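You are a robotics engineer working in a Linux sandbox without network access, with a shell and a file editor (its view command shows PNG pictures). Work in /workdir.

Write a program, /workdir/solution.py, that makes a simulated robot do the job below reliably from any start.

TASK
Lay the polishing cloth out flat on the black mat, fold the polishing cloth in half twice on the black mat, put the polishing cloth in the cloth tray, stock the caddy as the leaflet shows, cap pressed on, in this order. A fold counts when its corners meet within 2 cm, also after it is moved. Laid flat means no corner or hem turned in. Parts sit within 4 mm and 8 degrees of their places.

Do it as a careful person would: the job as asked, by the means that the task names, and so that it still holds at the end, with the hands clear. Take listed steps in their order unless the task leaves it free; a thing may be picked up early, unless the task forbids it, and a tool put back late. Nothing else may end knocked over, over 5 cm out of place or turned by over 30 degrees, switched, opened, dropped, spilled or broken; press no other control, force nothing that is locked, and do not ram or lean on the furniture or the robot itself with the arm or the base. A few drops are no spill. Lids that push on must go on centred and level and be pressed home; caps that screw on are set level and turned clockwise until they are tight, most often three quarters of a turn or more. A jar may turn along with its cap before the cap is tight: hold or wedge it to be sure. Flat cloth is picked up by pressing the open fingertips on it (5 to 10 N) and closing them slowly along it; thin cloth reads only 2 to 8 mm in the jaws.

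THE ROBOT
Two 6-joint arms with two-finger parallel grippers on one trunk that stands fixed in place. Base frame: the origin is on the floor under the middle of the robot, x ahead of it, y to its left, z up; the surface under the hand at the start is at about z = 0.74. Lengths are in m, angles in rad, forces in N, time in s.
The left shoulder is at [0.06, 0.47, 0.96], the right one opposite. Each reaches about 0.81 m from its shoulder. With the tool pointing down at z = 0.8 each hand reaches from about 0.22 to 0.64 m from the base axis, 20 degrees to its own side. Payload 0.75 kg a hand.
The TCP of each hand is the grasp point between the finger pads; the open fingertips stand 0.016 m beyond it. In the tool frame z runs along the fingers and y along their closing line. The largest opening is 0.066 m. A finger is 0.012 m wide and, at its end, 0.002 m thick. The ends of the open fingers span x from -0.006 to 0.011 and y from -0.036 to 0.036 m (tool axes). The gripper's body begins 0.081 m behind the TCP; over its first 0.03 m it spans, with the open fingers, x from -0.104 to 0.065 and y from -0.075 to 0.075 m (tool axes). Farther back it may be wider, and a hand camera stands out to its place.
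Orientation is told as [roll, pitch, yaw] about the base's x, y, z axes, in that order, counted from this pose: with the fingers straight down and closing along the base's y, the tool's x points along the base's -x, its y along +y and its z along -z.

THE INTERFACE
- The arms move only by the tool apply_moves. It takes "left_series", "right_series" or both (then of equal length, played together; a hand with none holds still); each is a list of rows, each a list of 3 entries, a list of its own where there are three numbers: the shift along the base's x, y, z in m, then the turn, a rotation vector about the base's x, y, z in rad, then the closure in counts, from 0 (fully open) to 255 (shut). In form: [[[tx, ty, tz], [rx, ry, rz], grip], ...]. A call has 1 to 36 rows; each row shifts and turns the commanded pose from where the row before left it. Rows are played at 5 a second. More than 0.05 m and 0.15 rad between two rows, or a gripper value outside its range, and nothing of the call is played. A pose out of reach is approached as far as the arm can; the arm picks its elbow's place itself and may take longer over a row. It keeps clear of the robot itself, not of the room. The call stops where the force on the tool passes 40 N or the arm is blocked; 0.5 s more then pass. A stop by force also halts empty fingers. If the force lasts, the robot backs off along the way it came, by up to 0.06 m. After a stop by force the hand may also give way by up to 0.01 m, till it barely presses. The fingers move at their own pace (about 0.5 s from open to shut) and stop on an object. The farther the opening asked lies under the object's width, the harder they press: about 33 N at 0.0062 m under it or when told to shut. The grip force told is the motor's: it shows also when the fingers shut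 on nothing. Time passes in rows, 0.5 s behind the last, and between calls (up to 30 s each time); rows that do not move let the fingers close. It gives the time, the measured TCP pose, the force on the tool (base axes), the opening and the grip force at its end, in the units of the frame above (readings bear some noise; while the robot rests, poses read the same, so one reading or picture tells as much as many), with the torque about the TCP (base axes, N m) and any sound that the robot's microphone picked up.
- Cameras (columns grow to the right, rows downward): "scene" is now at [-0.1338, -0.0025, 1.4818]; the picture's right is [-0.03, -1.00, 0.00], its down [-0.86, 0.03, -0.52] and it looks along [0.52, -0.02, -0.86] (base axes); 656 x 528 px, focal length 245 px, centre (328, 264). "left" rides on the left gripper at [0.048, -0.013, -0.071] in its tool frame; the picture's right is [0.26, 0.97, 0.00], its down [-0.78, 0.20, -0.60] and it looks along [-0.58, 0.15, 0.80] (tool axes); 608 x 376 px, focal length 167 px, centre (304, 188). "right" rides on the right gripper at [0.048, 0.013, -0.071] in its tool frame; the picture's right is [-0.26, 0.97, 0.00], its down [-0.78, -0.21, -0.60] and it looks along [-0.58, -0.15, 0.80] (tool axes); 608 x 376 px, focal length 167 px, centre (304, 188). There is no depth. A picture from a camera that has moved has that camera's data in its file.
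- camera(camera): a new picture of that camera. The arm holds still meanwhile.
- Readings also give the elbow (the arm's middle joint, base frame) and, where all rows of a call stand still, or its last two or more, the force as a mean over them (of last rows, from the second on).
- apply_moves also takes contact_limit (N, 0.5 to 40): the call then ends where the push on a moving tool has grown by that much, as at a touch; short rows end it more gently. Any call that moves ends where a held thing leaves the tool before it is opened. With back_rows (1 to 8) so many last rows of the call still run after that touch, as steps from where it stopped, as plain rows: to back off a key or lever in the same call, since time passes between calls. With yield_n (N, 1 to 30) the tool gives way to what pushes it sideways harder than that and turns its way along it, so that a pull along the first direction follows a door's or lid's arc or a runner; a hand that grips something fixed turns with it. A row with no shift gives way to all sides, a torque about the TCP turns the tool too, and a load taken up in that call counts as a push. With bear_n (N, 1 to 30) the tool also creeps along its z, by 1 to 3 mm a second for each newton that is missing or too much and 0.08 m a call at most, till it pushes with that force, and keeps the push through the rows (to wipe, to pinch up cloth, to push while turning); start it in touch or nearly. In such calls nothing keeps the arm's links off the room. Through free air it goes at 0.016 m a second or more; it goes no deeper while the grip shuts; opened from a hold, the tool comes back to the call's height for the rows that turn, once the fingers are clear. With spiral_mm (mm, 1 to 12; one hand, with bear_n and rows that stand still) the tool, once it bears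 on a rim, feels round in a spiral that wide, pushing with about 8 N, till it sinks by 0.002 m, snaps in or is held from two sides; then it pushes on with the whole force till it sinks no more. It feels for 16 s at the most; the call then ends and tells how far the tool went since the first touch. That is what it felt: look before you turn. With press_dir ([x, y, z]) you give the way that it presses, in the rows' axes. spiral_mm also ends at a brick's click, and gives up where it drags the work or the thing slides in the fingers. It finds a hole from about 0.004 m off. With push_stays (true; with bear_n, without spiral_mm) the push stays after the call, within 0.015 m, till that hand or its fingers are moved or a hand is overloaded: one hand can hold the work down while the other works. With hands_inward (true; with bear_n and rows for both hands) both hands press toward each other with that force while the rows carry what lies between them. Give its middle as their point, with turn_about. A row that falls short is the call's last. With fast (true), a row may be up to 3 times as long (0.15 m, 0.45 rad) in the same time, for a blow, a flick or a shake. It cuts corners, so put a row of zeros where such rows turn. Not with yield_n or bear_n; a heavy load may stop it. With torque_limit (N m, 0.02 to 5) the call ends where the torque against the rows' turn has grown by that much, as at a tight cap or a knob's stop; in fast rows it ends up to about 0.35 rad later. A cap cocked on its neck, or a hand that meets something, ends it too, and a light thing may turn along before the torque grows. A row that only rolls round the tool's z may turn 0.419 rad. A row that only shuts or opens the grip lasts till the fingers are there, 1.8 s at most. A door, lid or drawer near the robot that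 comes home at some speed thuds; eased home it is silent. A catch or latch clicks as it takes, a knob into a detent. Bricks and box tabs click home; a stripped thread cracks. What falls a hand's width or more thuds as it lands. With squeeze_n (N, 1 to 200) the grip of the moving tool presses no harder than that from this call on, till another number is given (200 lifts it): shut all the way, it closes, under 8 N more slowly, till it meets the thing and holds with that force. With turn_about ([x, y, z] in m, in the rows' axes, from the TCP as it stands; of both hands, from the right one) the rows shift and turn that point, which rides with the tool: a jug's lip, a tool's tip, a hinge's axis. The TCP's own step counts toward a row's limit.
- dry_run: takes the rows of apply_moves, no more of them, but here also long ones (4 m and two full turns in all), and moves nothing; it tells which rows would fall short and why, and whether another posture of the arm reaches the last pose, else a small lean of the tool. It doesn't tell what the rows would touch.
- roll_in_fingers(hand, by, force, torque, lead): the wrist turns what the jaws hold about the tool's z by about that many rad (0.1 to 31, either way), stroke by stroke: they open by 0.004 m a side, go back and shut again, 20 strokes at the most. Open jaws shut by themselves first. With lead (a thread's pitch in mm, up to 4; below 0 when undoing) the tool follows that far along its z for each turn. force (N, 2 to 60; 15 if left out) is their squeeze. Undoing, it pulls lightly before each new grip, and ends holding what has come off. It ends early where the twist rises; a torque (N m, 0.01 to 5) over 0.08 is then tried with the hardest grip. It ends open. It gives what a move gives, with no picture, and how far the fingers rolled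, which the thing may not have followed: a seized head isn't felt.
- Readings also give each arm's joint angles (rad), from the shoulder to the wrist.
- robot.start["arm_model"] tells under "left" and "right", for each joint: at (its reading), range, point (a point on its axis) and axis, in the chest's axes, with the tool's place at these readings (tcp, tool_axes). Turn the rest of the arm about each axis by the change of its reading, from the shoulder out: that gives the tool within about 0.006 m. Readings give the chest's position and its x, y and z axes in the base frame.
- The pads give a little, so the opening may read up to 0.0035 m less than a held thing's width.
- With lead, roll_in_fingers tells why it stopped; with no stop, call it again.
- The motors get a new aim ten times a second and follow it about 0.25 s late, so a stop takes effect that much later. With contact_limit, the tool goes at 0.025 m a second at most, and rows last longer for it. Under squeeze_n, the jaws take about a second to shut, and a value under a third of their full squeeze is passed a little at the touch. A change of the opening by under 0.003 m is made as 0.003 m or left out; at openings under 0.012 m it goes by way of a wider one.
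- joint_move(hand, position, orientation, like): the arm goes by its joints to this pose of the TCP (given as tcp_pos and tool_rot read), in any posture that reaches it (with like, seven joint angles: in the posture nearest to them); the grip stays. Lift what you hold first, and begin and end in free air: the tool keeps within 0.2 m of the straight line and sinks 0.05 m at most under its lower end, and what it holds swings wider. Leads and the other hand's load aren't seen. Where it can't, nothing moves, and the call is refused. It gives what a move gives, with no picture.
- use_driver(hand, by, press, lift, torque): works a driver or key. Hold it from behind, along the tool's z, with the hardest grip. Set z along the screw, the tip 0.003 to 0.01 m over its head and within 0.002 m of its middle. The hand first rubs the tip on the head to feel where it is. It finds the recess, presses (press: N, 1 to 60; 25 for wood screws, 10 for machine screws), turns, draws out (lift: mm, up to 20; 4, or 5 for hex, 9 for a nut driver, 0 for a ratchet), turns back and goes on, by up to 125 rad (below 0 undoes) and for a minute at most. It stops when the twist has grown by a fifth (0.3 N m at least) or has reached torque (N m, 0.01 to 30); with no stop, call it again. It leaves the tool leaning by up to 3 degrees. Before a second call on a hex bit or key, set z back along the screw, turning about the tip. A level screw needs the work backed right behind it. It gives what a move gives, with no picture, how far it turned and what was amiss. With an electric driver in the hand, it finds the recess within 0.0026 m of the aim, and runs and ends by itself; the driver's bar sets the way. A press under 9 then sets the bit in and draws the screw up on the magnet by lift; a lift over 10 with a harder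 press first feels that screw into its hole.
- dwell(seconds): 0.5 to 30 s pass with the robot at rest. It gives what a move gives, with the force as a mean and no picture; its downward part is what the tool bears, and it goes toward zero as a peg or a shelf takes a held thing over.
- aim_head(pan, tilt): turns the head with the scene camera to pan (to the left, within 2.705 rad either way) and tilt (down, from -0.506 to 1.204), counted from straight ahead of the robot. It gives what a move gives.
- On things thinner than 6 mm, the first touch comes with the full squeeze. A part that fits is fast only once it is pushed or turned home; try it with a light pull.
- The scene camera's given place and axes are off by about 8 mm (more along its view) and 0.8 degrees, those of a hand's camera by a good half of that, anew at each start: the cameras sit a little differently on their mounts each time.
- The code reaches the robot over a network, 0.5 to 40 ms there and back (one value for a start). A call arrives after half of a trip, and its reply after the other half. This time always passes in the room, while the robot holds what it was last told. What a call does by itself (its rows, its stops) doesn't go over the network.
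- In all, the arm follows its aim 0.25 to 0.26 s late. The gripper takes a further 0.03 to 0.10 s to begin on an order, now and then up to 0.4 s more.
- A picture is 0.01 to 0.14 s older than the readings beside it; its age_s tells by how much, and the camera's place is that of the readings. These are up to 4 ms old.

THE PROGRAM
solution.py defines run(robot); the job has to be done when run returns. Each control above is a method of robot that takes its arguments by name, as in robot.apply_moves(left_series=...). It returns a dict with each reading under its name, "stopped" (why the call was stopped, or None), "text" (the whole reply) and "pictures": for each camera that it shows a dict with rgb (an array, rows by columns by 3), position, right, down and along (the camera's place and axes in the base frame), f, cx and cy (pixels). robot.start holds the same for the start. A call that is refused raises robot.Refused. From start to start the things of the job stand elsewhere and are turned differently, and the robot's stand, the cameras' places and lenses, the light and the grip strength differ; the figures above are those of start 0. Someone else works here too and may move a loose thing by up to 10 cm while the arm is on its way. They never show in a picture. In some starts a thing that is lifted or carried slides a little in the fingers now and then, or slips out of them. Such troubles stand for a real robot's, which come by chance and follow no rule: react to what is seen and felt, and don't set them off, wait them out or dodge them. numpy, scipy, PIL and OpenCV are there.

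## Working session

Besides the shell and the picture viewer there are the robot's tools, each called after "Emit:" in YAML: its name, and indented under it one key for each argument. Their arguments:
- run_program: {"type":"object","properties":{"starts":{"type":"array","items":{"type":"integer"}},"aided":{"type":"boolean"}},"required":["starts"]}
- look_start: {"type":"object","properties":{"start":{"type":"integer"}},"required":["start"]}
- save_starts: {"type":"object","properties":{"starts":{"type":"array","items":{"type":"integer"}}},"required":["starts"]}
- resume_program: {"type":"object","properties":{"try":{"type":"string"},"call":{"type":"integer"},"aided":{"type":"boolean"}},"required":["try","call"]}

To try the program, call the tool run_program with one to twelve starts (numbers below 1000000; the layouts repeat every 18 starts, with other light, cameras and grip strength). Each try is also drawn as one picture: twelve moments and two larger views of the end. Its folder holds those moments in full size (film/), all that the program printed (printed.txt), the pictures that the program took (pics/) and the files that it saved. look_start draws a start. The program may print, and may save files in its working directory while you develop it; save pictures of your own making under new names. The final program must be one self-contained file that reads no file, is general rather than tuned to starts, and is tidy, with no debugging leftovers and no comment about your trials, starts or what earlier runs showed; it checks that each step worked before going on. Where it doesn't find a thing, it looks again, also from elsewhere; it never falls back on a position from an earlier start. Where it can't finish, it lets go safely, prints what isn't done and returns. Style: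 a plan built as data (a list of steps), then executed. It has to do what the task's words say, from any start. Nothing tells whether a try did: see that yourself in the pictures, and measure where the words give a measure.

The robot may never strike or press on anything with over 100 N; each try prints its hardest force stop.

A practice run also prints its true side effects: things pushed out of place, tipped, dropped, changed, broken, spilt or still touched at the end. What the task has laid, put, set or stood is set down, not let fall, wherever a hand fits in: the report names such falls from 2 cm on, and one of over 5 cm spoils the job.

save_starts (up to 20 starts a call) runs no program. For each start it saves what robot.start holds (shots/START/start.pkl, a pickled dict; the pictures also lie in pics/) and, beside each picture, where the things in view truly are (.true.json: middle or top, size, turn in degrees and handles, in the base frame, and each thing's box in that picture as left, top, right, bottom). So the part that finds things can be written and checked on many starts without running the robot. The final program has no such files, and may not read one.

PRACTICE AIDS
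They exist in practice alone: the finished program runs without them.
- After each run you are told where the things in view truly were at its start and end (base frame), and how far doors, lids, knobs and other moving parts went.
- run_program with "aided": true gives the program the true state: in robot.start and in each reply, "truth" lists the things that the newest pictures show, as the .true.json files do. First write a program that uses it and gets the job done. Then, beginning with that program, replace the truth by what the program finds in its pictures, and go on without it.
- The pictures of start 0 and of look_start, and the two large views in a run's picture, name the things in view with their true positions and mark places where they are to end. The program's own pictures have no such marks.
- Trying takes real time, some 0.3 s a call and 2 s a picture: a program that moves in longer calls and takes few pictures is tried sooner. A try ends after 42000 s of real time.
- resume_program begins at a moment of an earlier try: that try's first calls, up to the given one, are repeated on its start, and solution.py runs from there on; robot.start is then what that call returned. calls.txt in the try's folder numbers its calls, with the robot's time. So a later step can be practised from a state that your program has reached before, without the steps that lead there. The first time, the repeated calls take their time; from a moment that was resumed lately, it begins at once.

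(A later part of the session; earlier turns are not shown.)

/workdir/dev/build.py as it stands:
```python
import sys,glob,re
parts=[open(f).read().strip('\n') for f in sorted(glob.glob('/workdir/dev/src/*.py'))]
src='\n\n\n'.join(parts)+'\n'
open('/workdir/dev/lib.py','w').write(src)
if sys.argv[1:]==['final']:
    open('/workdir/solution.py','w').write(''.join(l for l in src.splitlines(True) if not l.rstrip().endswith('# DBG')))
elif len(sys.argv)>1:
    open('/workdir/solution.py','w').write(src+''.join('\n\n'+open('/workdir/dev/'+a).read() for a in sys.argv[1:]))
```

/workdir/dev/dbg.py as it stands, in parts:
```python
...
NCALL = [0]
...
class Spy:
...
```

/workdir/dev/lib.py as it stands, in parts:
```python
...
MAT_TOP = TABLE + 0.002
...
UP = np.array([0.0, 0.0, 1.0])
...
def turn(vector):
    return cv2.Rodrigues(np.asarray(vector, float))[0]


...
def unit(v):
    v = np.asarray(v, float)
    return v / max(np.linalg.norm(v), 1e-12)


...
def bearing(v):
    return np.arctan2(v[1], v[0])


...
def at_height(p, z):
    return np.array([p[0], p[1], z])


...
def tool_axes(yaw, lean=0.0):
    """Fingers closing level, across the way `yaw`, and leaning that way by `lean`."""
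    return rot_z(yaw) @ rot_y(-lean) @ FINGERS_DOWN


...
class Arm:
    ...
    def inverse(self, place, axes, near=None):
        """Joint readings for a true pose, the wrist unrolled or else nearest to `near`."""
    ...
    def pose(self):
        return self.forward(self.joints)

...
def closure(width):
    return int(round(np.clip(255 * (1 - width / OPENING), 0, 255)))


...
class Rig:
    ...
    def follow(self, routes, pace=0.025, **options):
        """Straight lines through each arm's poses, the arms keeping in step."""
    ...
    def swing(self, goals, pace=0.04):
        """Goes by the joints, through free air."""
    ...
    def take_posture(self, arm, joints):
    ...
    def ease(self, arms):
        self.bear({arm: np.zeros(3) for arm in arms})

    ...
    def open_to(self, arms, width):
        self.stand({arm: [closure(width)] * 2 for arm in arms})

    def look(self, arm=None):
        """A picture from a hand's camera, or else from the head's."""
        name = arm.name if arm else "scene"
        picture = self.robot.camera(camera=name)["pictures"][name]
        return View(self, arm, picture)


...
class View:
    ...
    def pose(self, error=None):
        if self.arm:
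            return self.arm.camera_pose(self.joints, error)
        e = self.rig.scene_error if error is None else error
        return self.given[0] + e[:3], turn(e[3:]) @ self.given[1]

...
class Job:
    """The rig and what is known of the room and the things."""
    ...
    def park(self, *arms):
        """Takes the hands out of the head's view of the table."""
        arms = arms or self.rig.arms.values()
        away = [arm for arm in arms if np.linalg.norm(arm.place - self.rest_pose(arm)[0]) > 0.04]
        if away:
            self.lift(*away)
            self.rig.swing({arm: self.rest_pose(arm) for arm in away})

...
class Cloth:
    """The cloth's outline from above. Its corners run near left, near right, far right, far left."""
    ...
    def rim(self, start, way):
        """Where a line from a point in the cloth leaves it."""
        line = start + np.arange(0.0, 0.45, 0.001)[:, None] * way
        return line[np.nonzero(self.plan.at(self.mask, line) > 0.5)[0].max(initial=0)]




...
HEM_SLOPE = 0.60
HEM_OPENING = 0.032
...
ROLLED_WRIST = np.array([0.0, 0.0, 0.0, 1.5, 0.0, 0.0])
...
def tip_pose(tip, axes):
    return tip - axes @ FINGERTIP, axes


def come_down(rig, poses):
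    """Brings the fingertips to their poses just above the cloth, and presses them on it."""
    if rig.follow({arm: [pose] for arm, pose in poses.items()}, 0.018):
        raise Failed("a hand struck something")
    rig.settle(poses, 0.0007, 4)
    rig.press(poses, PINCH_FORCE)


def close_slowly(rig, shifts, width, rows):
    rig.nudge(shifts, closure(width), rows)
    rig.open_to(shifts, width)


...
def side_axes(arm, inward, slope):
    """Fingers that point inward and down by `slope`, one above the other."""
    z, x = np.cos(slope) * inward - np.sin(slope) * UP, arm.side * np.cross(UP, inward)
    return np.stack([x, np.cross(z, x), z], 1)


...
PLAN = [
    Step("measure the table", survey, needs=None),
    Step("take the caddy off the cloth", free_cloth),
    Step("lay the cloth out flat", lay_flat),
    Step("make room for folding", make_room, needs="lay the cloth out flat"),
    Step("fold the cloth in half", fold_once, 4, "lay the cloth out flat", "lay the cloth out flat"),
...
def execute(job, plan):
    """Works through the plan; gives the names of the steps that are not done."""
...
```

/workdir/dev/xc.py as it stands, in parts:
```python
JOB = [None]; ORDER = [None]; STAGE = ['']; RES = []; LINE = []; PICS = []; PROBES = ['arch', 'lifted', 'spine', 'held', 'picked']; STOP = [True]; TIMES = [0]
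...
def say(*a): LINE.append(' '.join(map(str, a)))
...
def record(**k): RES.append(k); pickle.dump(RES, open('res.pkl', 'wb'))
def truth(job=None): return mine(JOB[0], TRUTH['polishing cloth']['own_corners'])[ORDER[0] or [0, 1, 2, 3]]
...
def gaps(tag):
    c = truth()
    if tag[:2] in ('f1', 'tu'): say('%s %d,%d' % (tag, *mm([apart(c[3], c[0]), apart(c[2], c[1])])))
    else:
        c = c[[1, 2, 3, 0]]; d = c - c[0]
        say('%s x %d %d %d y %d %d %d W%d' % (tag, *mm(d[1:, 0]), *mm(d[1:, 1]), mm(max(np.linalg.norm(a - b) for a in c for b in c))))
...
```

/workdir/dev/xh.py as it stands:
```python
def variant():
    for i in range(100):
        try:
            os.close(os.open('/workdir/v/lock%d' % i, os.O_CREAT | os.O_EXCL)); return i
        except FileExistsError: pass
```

View /workdir/v/a.png

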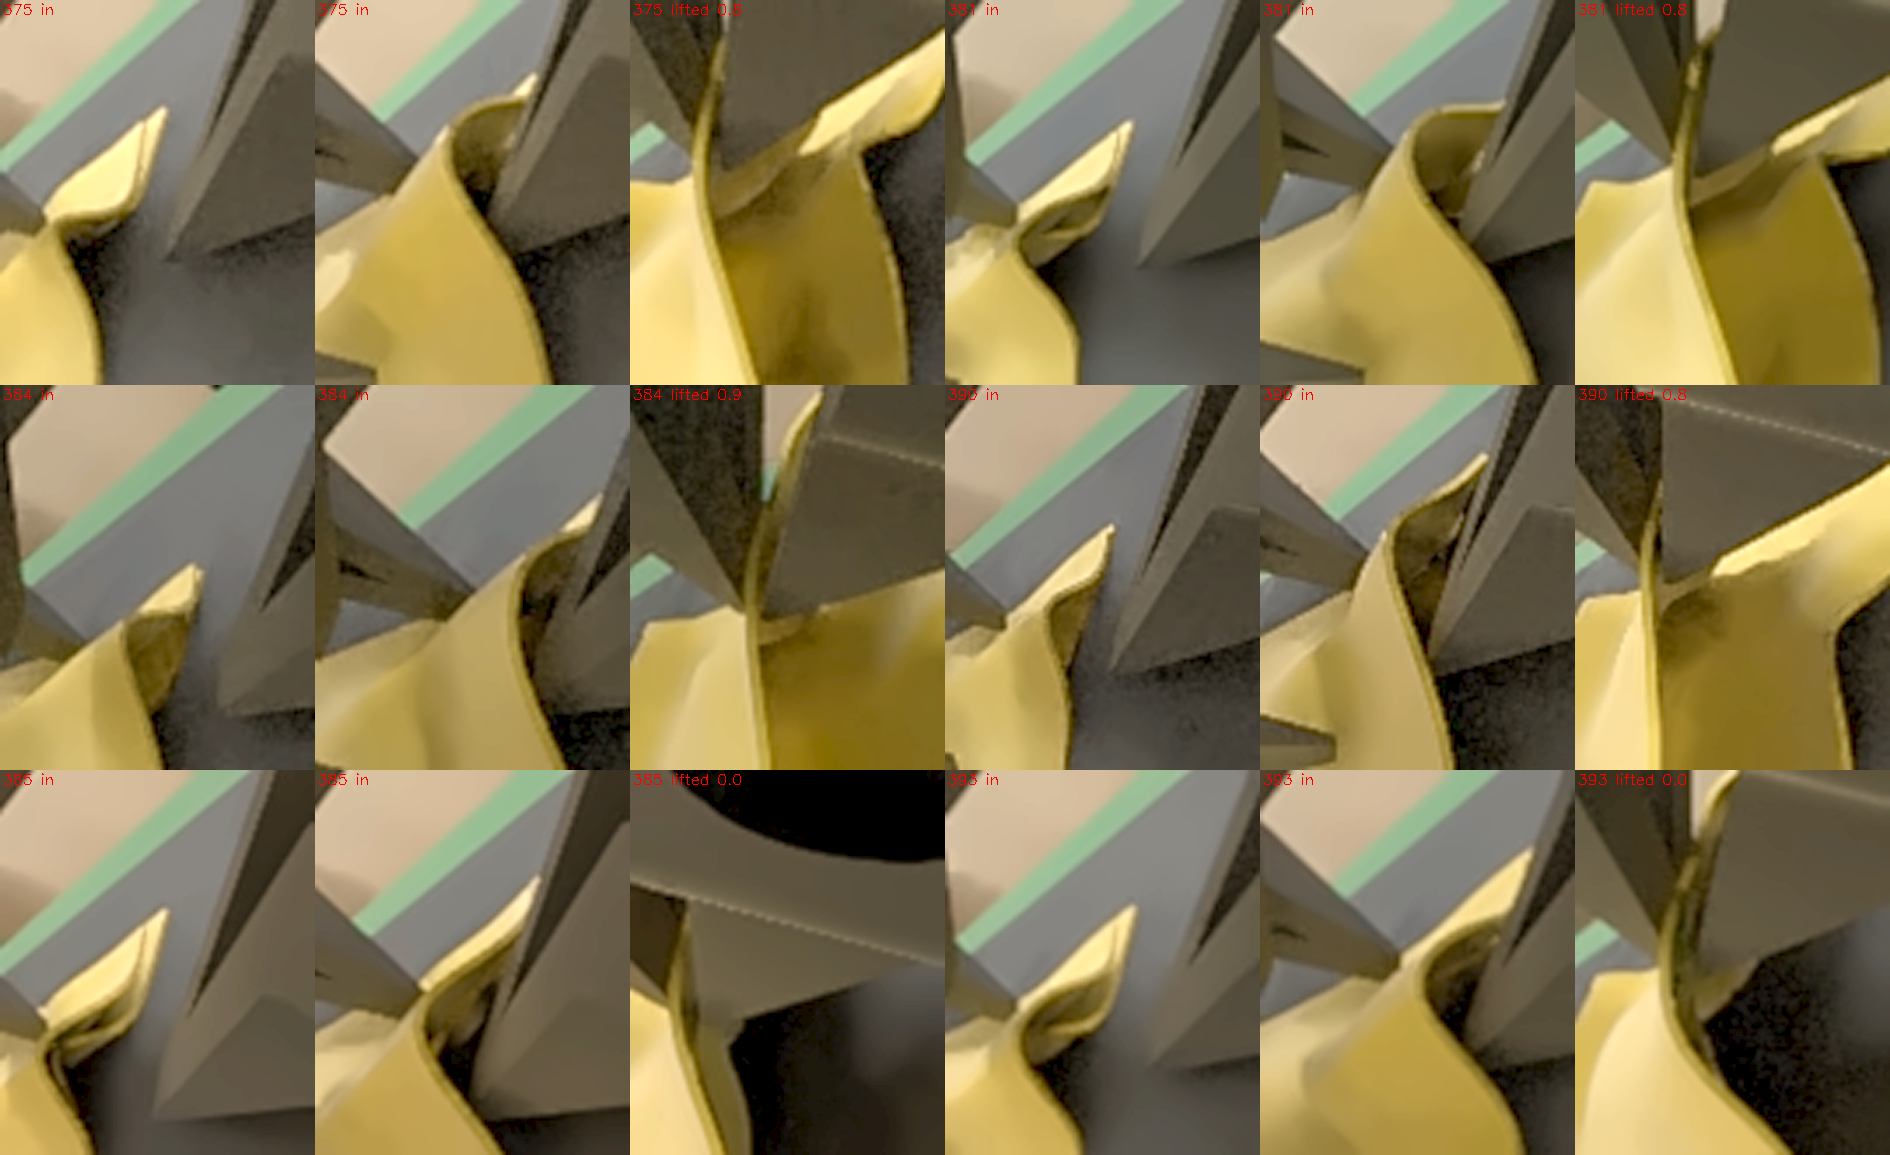

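```bash
cd /workdir; cat > dev/x47.py <<'E'
# near, far (from the strip's end), closing, inset
ARCHES = [(0.017, 0.073, 0.016, 0.034), (0.017, 0.073, 0.010, 0.034), (0.010, 0.076, 0.016, 0.034), (0.017, 0.073, 0.016, 0.020),
          (-0.005, 0.058, 0.020, 0.034), (-0.005, 0.058, 0.026, 0.034), (-0.005, 0.058, 0.020, 0.022), (0.010, 0.076, 0.024, 0.034)]
def arch_test(job, k):
    rig = job.rig; left, right = rig.left, rig.right
    near, far, closing, inset = ARCHES[k]
    job.park(right)
    strip = Cloth(rig.look(), job.room, MAT_TOP + 0.004)
    along = unit(at_height(strip.corners[3] - strip.corners[0], 0.0)); out = np.cross(UP, along)
    hem = strip.rim(strip.corners[0] + 0.04 * along - 0.03 * out, out)
    end = at_height(strip.rim(hem - inset * out, -along), MAT_TOP)
    middle = end + (near + far) / 2 * along
    raxes = turn(-0.003 / (far - near) * (near < 0) * out) @ tool_axes(bearing(out), 0.58)
    axes = side_axes(left, -out, HEM_SLOPE)
    tip = end + 0.01 * along + (inset + 0.025) * out + 0.018 * UP
    left.grip, right.grip = closure(HEM_OPENING), closure(far - near)
    if left.joints[4] > 0:
        rig.take_posture(left, left.inverse(*tip_pose(tip + [0.04, 0.05, 0.1], axes), ROLLED_WRIST))
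    rig.follow({left: [tip_pose(tip, axes)]}, 0.018)
    rig.swing({right: tip_pose(middle + 0.05 * UP, raxes)})
    come_down(rig, {right: tip_pose(middle + 0.009 * UP, raxes)})
    close_slowly(rig, {right: 0 * UP}, far - near - closing, 5)
    rig.look(); rig.look(left)
    record(stage='f2', tag='front', k=k, c=truth(), end=end, along=along, inset=inset, call=NCALL[0], R=right.tip, w=right.width)
    if near < 0:
        rig.ease([right]); rig.follow({right: [tip_pose(middle + 0.03 * UP, raxes)]}, 0.015)
        rig.open_to([right], 0.036); raxes = tool_axes(bearing(out), 0.58)
        come_down(rig, {right: tip_pose(end + 0.036 * along + 0.012 * UP, raxes)})
        close_slowly(rig, {right: 0 * UP}, 0.05, 5)
    else:
        close_slowly(rig, {right: 0 * UP}, far - near, 5)
    rig.ease([right]); rig.follow({right: [(right.place + 0.05 * UP - 0.04 * out, right.pose[1])]}, 0.015)
def main(robot):
    V = variant(); say('V%d' % V); STOP[0] = True
    try:
        job = JOB[0] = Job(Spy(robot)); undone = execute(job, PLAN[:6]); job.park()
        for k in ([4, 0, 1, 2, 5, 3, 6, 7], [0, 2, 1, 3, 7, 4, 5, 6])[V % 2]:
            arch_test(job, k)
        rig = job.rig; job.park(rig.right); rig.look(); gaps('turn')
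    except SystemError: pass
    finally: print(' | '.join(LINE))
E
python3 dev/build.py dbg.py xh.py xc.py x47.py; rm -f v/lock*
```

```text
(no output)
```

Emit:
run_program:
  starts: [397,399,402,405,408,411]
  aided: true

```text
start 397: the program ran to its end; ended at 450 s after 316 calls; force stops 0; side effects: none; picture: runs/106_start397/film.png
truly, at the start (base frame, m): polishing cloth middle [0.363, 0.262, 0.742], its own corners [[0.219, 0.43, 0.741], [0.197, 0.129, 0.738], [0.5, 0.102, 0.744], [0.522, 0.401, 0.741]], 100% lying open; black mat top [0.455, -0.05, 0.742], turned -90.0 degrees; cloth tray top [0.397, -0.404, 0.744], turned -90.0 degrees; cleaning caddy middle [0.551, 0.267, 0.756], turned -114.0 degrees; dropper bottle middle [0.555, -0.472, 0.78], turned 18.0 degrees; dust blower middle [0.697, -0.512, 0.797], turned 58.0 degrees; swab tube middle [0.541, -0.601, 0.78], turned 134.0 degrees; dropper cap middle [0.569, -0.357, 0.75], turned -67.0 degrees; cloth tray middle [0.397, -0.404, 0.752], turned -90.0 degrees
truly, at the end (base frame, m): polishing cloth middle [0.392, -0.031, 0.744], its own corners [[0.239, 0.004, 0.749], [0.514, 0.075, 0.743], [0.516, 0.076, 0.747], [0.233, -0.001, 0.751]], 52% lying open; black mat top [0.455, -0.05, 0.742], turned -90.0 degrees; cloth tray top [0.397, -0.404, 0.744], turned -90.0 degrees; cleaning caddy middle [0.551, 0.267, 0.756], turned -114.0 degrees; dropper bottle middle [0.555, -0.472, 0.78], turned 18.0 degrees; dust blower middle [0.697, -0.512, 0.797], turned 58.0 degrees; swab tube middle [0.541, -0.601, 0.78], turned 134.0 degrees; dropper cap middle [0.569, -0.357, 0.75], turned -67.0 degrees; cloth tray middle [0.397, -0.404, 0.752], turned -90.0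 degrees
V5 | flat4 | turn@125 6,5 | turn 8,2

start 399: the program ran to its end; ended at 464 s after 335 calls; force stops 0; side effects: none; picture: runs/106_start399/film.png
truly, at the start (base frame, m): polishing cloth middle [0.396, 0.272, 0.743], its own corners [[0.224, 0.409, 0.741], [0.261, 0.109, 0.743], [0.56, 0.15, 0.751], [0.527, 0.436, 0.741]], 100% lying open; black mat top [0.455, -0.05, 0.742], turned -90.0 degrees; cloth tray top [0.388, -0.415, 0.744], turned -90.0 degrees; cleaning caddy middle [0.555, 0.283, 0.756], turned -100.0 degrees; dropper bottle middle [0.709, -0.347, 0.78], turned -117.0 degrees; dust blower middle [0.411, -0.589, 0.797], turned 131.0 degrees; swab tube middle [0.656, -0.523, 0.78], turned -160.0 degrees; dropper cap middle [0.55, -0.29, 0.75], turned 29.0 degrees; cloth tray middle [0.388, -0.415, 0.752], turned -90.0 degrees
truly, at the end (base frame, m): polishing cloth middle [0.386, -0.03, 0.744], its own corners [[0.225, 0.018, 0.741], [0.516, 0.065, 0.743], [0.517, 0.063, 0.746], [0.233, 0.015, 0.752]], 52% lying open; black mat top [0.455, -0.05, 0.742], turned -90.0 degrees; cloth tray top [0.388, -0.415, 0.744], turned -90.0 degrees; cleaning caddy middle [0.555, 0.283, 0.756], turned -100.0 degrees; dropper bottle middle [0.709, -0.347, 0.78], turned -117.0 degrees; dust blower middle [0.411, -0.589, 0.797], turned 131.0 degrees; swab tube middle [0.656, -0.523, 0.78], turned -160.0 degrees; dropper cap middle [0.55, -0.29, 0.75], turned 29.0 degrees; cloth tray middle [0.388, -0.415, 0.752], turned -90.0 degrees
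V4 | flat4 | turn@135 6,5 | turn 9,2

start 402: the program ran to its end; ended at 463 s after 319 calls; force stops 0; side effects: none; picture: runs/106_start402/film.png
truly, at the start (base frame, m): polishing cloth middle [0.333, 0.284, 0.739], its own corners [[0.195, 0.444, 0.712], [0.194, 0.141, 0.707], [0.476, 0.131, 0.744], [0.481, 0.433, 0.741]], 100% lying open; black mat top [0.455, -0.05, 0.742], turned -90.0 degrees; cloth tray top [0.365, -0.395, 0.744], turned -90.0 degrees; cleaning caddy middle [0.591, 0.314, 0.756], turned 40.0 degrees; dropper bottle middle [0.611, -0.399, 0.78], turned -141.0 degrees; dust blower middle [0.501, -0.579, 0.797], turned -57.0 degrees; swab tube middle [0.602, -0.299, 0.78], turned -66.0 degrees; dropper cap middle [0.647, -0.464, 0.75], turned -48.0 degrees; cloth tray middle [0.365, -0.395, 0.752], turned -90.0 degrees
truly, at the end (base frame, m): polishing cloth middle [0.381, -0.029, 0.744], its own corners [[0.224, 0.009, 0.741], [0.505, 0.073, 0.743], [0.507, 0.074, 0.746], [0.223, 0.007, 0.742]], 52% lying open; black mat top [0.455, -0.05, 0.742], turned -90.0 degrees; cloth tray top [0.365, -0.395, 0.744], turned -90.0 degrees; cleaning caddy middle [0.591, 0.314, 0.756], turned 40.0 degrees; dropper bottle middle [0.611, -0.399, 0.78], turned -141.0 degrees; dust blower middle [0.501, -0.579, 0.797], turned -57.0 degrees; swab tube middle [0.602, -0.299, 0.78], turned -66.0 degrees; dropper cap middle [0.647, -0.464, 0.75], turned -48.0 degrees; cloth tray middle [0.365, -0.395, 0.752], turned -90.0 degrees
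V0 | flat4 | turn@132 4,4 | turn 2,2

start 405: the program ran to its end; ended at 479 s after 333 calls; force stops 0; side effects: none; picture: runs/106_start405/film.png
truly, at the start (base frame, m): polishing cloth middle [0.35, 0.335, 0.74], its own corners [[0.223, 0.517, 0.741], [0.19, 0.22, 0.706], [0.468, 0.161, 0.743], [0.521, 0.458, 0.741]], 100% lying open; black mat top [0.455, -0.05, 0.742], turned -90.0 degrees; cloth tray top [0.394, -0.402, 0.744], turned -95.0 degrees; cleaning caddy middle [0.578, 0.24, 0.756], turned -138.0 degrees; dropper bottle middle [0.579, -0.333, 0.78], turned -178.0 degrees; dust blower middle [0.579, -0.467, 0.797], turned 62.0 degrees; swab tube middle [0.652, -0.556, 0.78], turned -134.0 degrees; dropper cap middle [0.582, -0.547, 0.75], turned -125.0 degrees; cloth tray middle [0.394, -0.402, 0.752], turned -95.0 degrees
truly, at the end (base frame, m): polishing cloth middle [0.364, -0.026, 0.744], its own corners [[0.206, 0.021, 0.74], [0.496, 0.066, 0.743], [0.497, 0.07, 0.745], [0.212, 0.018, 0.742]], 52% lying open; black mat top [0.455, -0.05, 0.742], turned -90.0 degrees; cloth tray top [0.394, -0.402, 0.744], turned -95.0 degrees; cleaning caddy middle [0.578, 0.24, 0.756], turned -138.0 degrees; dropper bottle middle [0.579, -0.333, 0.78], turned -178.0 degrees; dust blower middle [0.579, -0.467, 0.797], turned 62.0 degrees; swab tube middle [0.652, -0.556, 0.78], turned -134.0 degrees; dropper cap middle [0.582, -0.547, 0.75], turned -125.0 degrees; cloth tray middle [0.394, -0.402, 0.752], turned -95.0 degrees
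V2 | flat4 | turn@137 3,5 | turn 7,4

start 408: the program ran to its end; ended at 488 s after 332 calls; force stops 0; side effects: none; picture: runs/106_start408/film.png
truly, at the start (base frame, m): polishing cloth middle [0.349, 0.283, 0.74], its own corners [[0.189, 0.424, 0.716], [0.208, 0.123, 0.741], [0.51, 0.147, 0.742], [0.481, 0.448, 0.741]], 100% lying open; black mat top [0.455, -0.1, 0.742], turned -90.0 degrees; cloth tray top [0.368, -0.452, 0.744], turned -88.0 degrees; cleaning caddy middle [0.593, 0.322, 0.756], turned -171.0 degrees; dropper bottle middle [0.646, -0.459, 0.78], turned 123.0 degrees; dust blower middle [0.528, -0.578, 0.797], turned 176.0 degrees; swab tube middle [0.45, -0.627, 0.78], turned -31.0 degrees; dropper cap middle [0.686, -0.524, 0.75], turned -96.0 degrees; cloth tray middle [0.368, -0.452, 0.752], turned -88.0 degrees
truly, at the end (base frame, m): polishing cloth middle [0.381, -0.038, 0.744], its own corners [[0.217, 0.002, 0.741], [0.508, 0.065, 0.743], [0.506, 0.066, 0.746], [0.219, -0.007, 0.745]], 53% lying open; black mat top [0.455, -0.1, 0.742], turned -90.0 degrees; cloth tray top [0.368, -0.452, 0.744], turned -88.0 degrees; cleaning caddy middle [0.593, 0.322, 0.756], turned -171.0 degrees; dropper bottle middle [0.646, -0.459, 0.78], turned 123.0 degrees; dust blower middle [0.528, -0.578, 0.797], turned 176.0 degrees; swab tube middle [0.45, -0.627, 0.78], turned -31.0 degrees; dropper cap middle [0.686, -0.524, 0.75], turned -96.0 degrees; cloth tray middle [0.368, -0.452, 0.752], turned -88.0 degrees
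V3 | flat5 | turn@147 4,1 | turn 9,2

start 411: the program ran to its end; ended at 485 s after 332 calls; force stops 0; side effects: none; picture: runs/106_start411/film.png
truly, at the start (base frame, m): polishing cloth middle [0.346, 0.282, 0.74], its own corners [[0.213, 0.46, 0.741], [0.192, 0.161, 0.704], [0.47, 0.111, 0.744], [0.513, 0.411, 0.741]], 100% lying open; black mat top [0.455, -0.05, 0.742], turned -90.0 degrees; cloth tray top [0.393, -0.436, 0.744], turned -88.0 degrees; cleaning caddy middle [0.597, 0.25, 0.756], turned 102.0 degrees; dropper bottle middle [0.652, -0.333, 0.78], turned -154.0 degrees; dust blower middle [0.711, -0.5, 0.797], turned -66.0 degrees; swab tube middle [0.629, -0.405, 0.78], turned 26.0 degrees; dropper cap middle [0.553, -0.335, 0.75], turned 77.0 degrees; cloth tray middle [0.393, -0.436, 0.752], turned -88.0 degrees
truly, at the end (base frame, m): polishing cloth middle [0.383, -0.029, 0.744], its own corners [[0.219, 0.013, 0.741], [0.51, 0.07, 0.743], [0.513, 0.071, 0.746], [0.223, 0.008, 0.743]], 52% lying open; black mat top [0.455, -0.05, 0.742], turned -90.0 degrees; cloth tray top [0.393, -0.436, 0.744], turned -88.0 degrees; cleaning caddy middle [0.597, 0.25, 0.756], turned 102.0 degrees; dropper bottle middle [0.652, -0.333, 0.78], turned -154.0 degrees; dust blower middle [0.711, -0.5, 0.797], turned -66.0 degrees; swab tube middle [0.629, -0.405, 0.78], turned 26.0 degrees; dropper cap middle [0.553, -0.335, 0.75], turned 77.0 degrees; cloth tray middle [0.393, -0.436, 0.752], turned -88.0 degrees
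V1 | flat4 | turn@136 6,6 | turn 6,3
```

```bash
cd /workdir; ls; ls dev dev/src; wc -l dev/src/*
```

```text
dev
pics
runs
shots
solution.py
start0
v
dev:
build.py
c1.py
c10.py
c11.py
c12.py
c13.py
c2.py
c3.py
c4.py
c5.py
c6.py
c7.py
c8.py
c9.py
c9b.py
cl.py
cz.py
dbg.py
ha.py
hb.py
hc.py
hd.py
hl.py
hs.py
lib.py
mh.py
mix.py
old
p1.py
p2.py
p3.py
p4.py
p5.py
p6.py
p7.py
p8.py
p9.py
poses.pkl
q1.py
q2.py
q3.py
q4.py
q5.py
q6.py
q7.py
q8.py
r1.py
r2.py
r3.py
r4.py
r5.py
r6.py
sheet.py
so.py
src
st.py
sv.py
t1.py
t2.py
t3.py
t4.py
t5.py
t6.py
tv.py
vw.py
x1.py
x10.py
x11.py
x12.py
x13.py
x14.py
x15.py
x16.py
x17.py
x18.py
x19.py
x2.py
x20.py
x21.py
x22.py
x23.py
x24.py
x25.py
x26.py
x27.py
x28.py
x29.py
x3.py
x30.py
x31.py
x32.py
x33.py
x34.py
x35.py
x36.py
x37.py
x38.py
x39.py
x4.py
x40.py
x41.py
x42.py
x43.py
x44.py
x45.py
x46.py
x47.py
x5.py
x6.py
x7.py
x8.py
x9.py
xc.py
xf.py
xh.py
xu.py
y1.py
y2.py
y3.py
y4.py
yc.py
zl.py
zoom.py

dev/src:
00_base.py
10_arm.py
20_calib.py
25_survey.py
30_see.py
40_cloth.py
45_fold.py
50_things.py
55_plan.py
60_stock.py
65_caddy.py
70_run.py
    84 dev/src/00_base.py
   327 dev/src/10_arm.py
   206 dev/src/20_calib.py
    95 dev/src/25_survey.py
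   146 dev/src/30_see.py
   242 dev/src/40_cloth.py
   280 dev/src/45_fold.py
   259 dev/src/50_things.py
   131 dev/src/55_plan.py
   285 dev/src/60_stock.py
    75 dev/src/65_caddy.py
    69 dev/src/70_run.py
  2199 total
```

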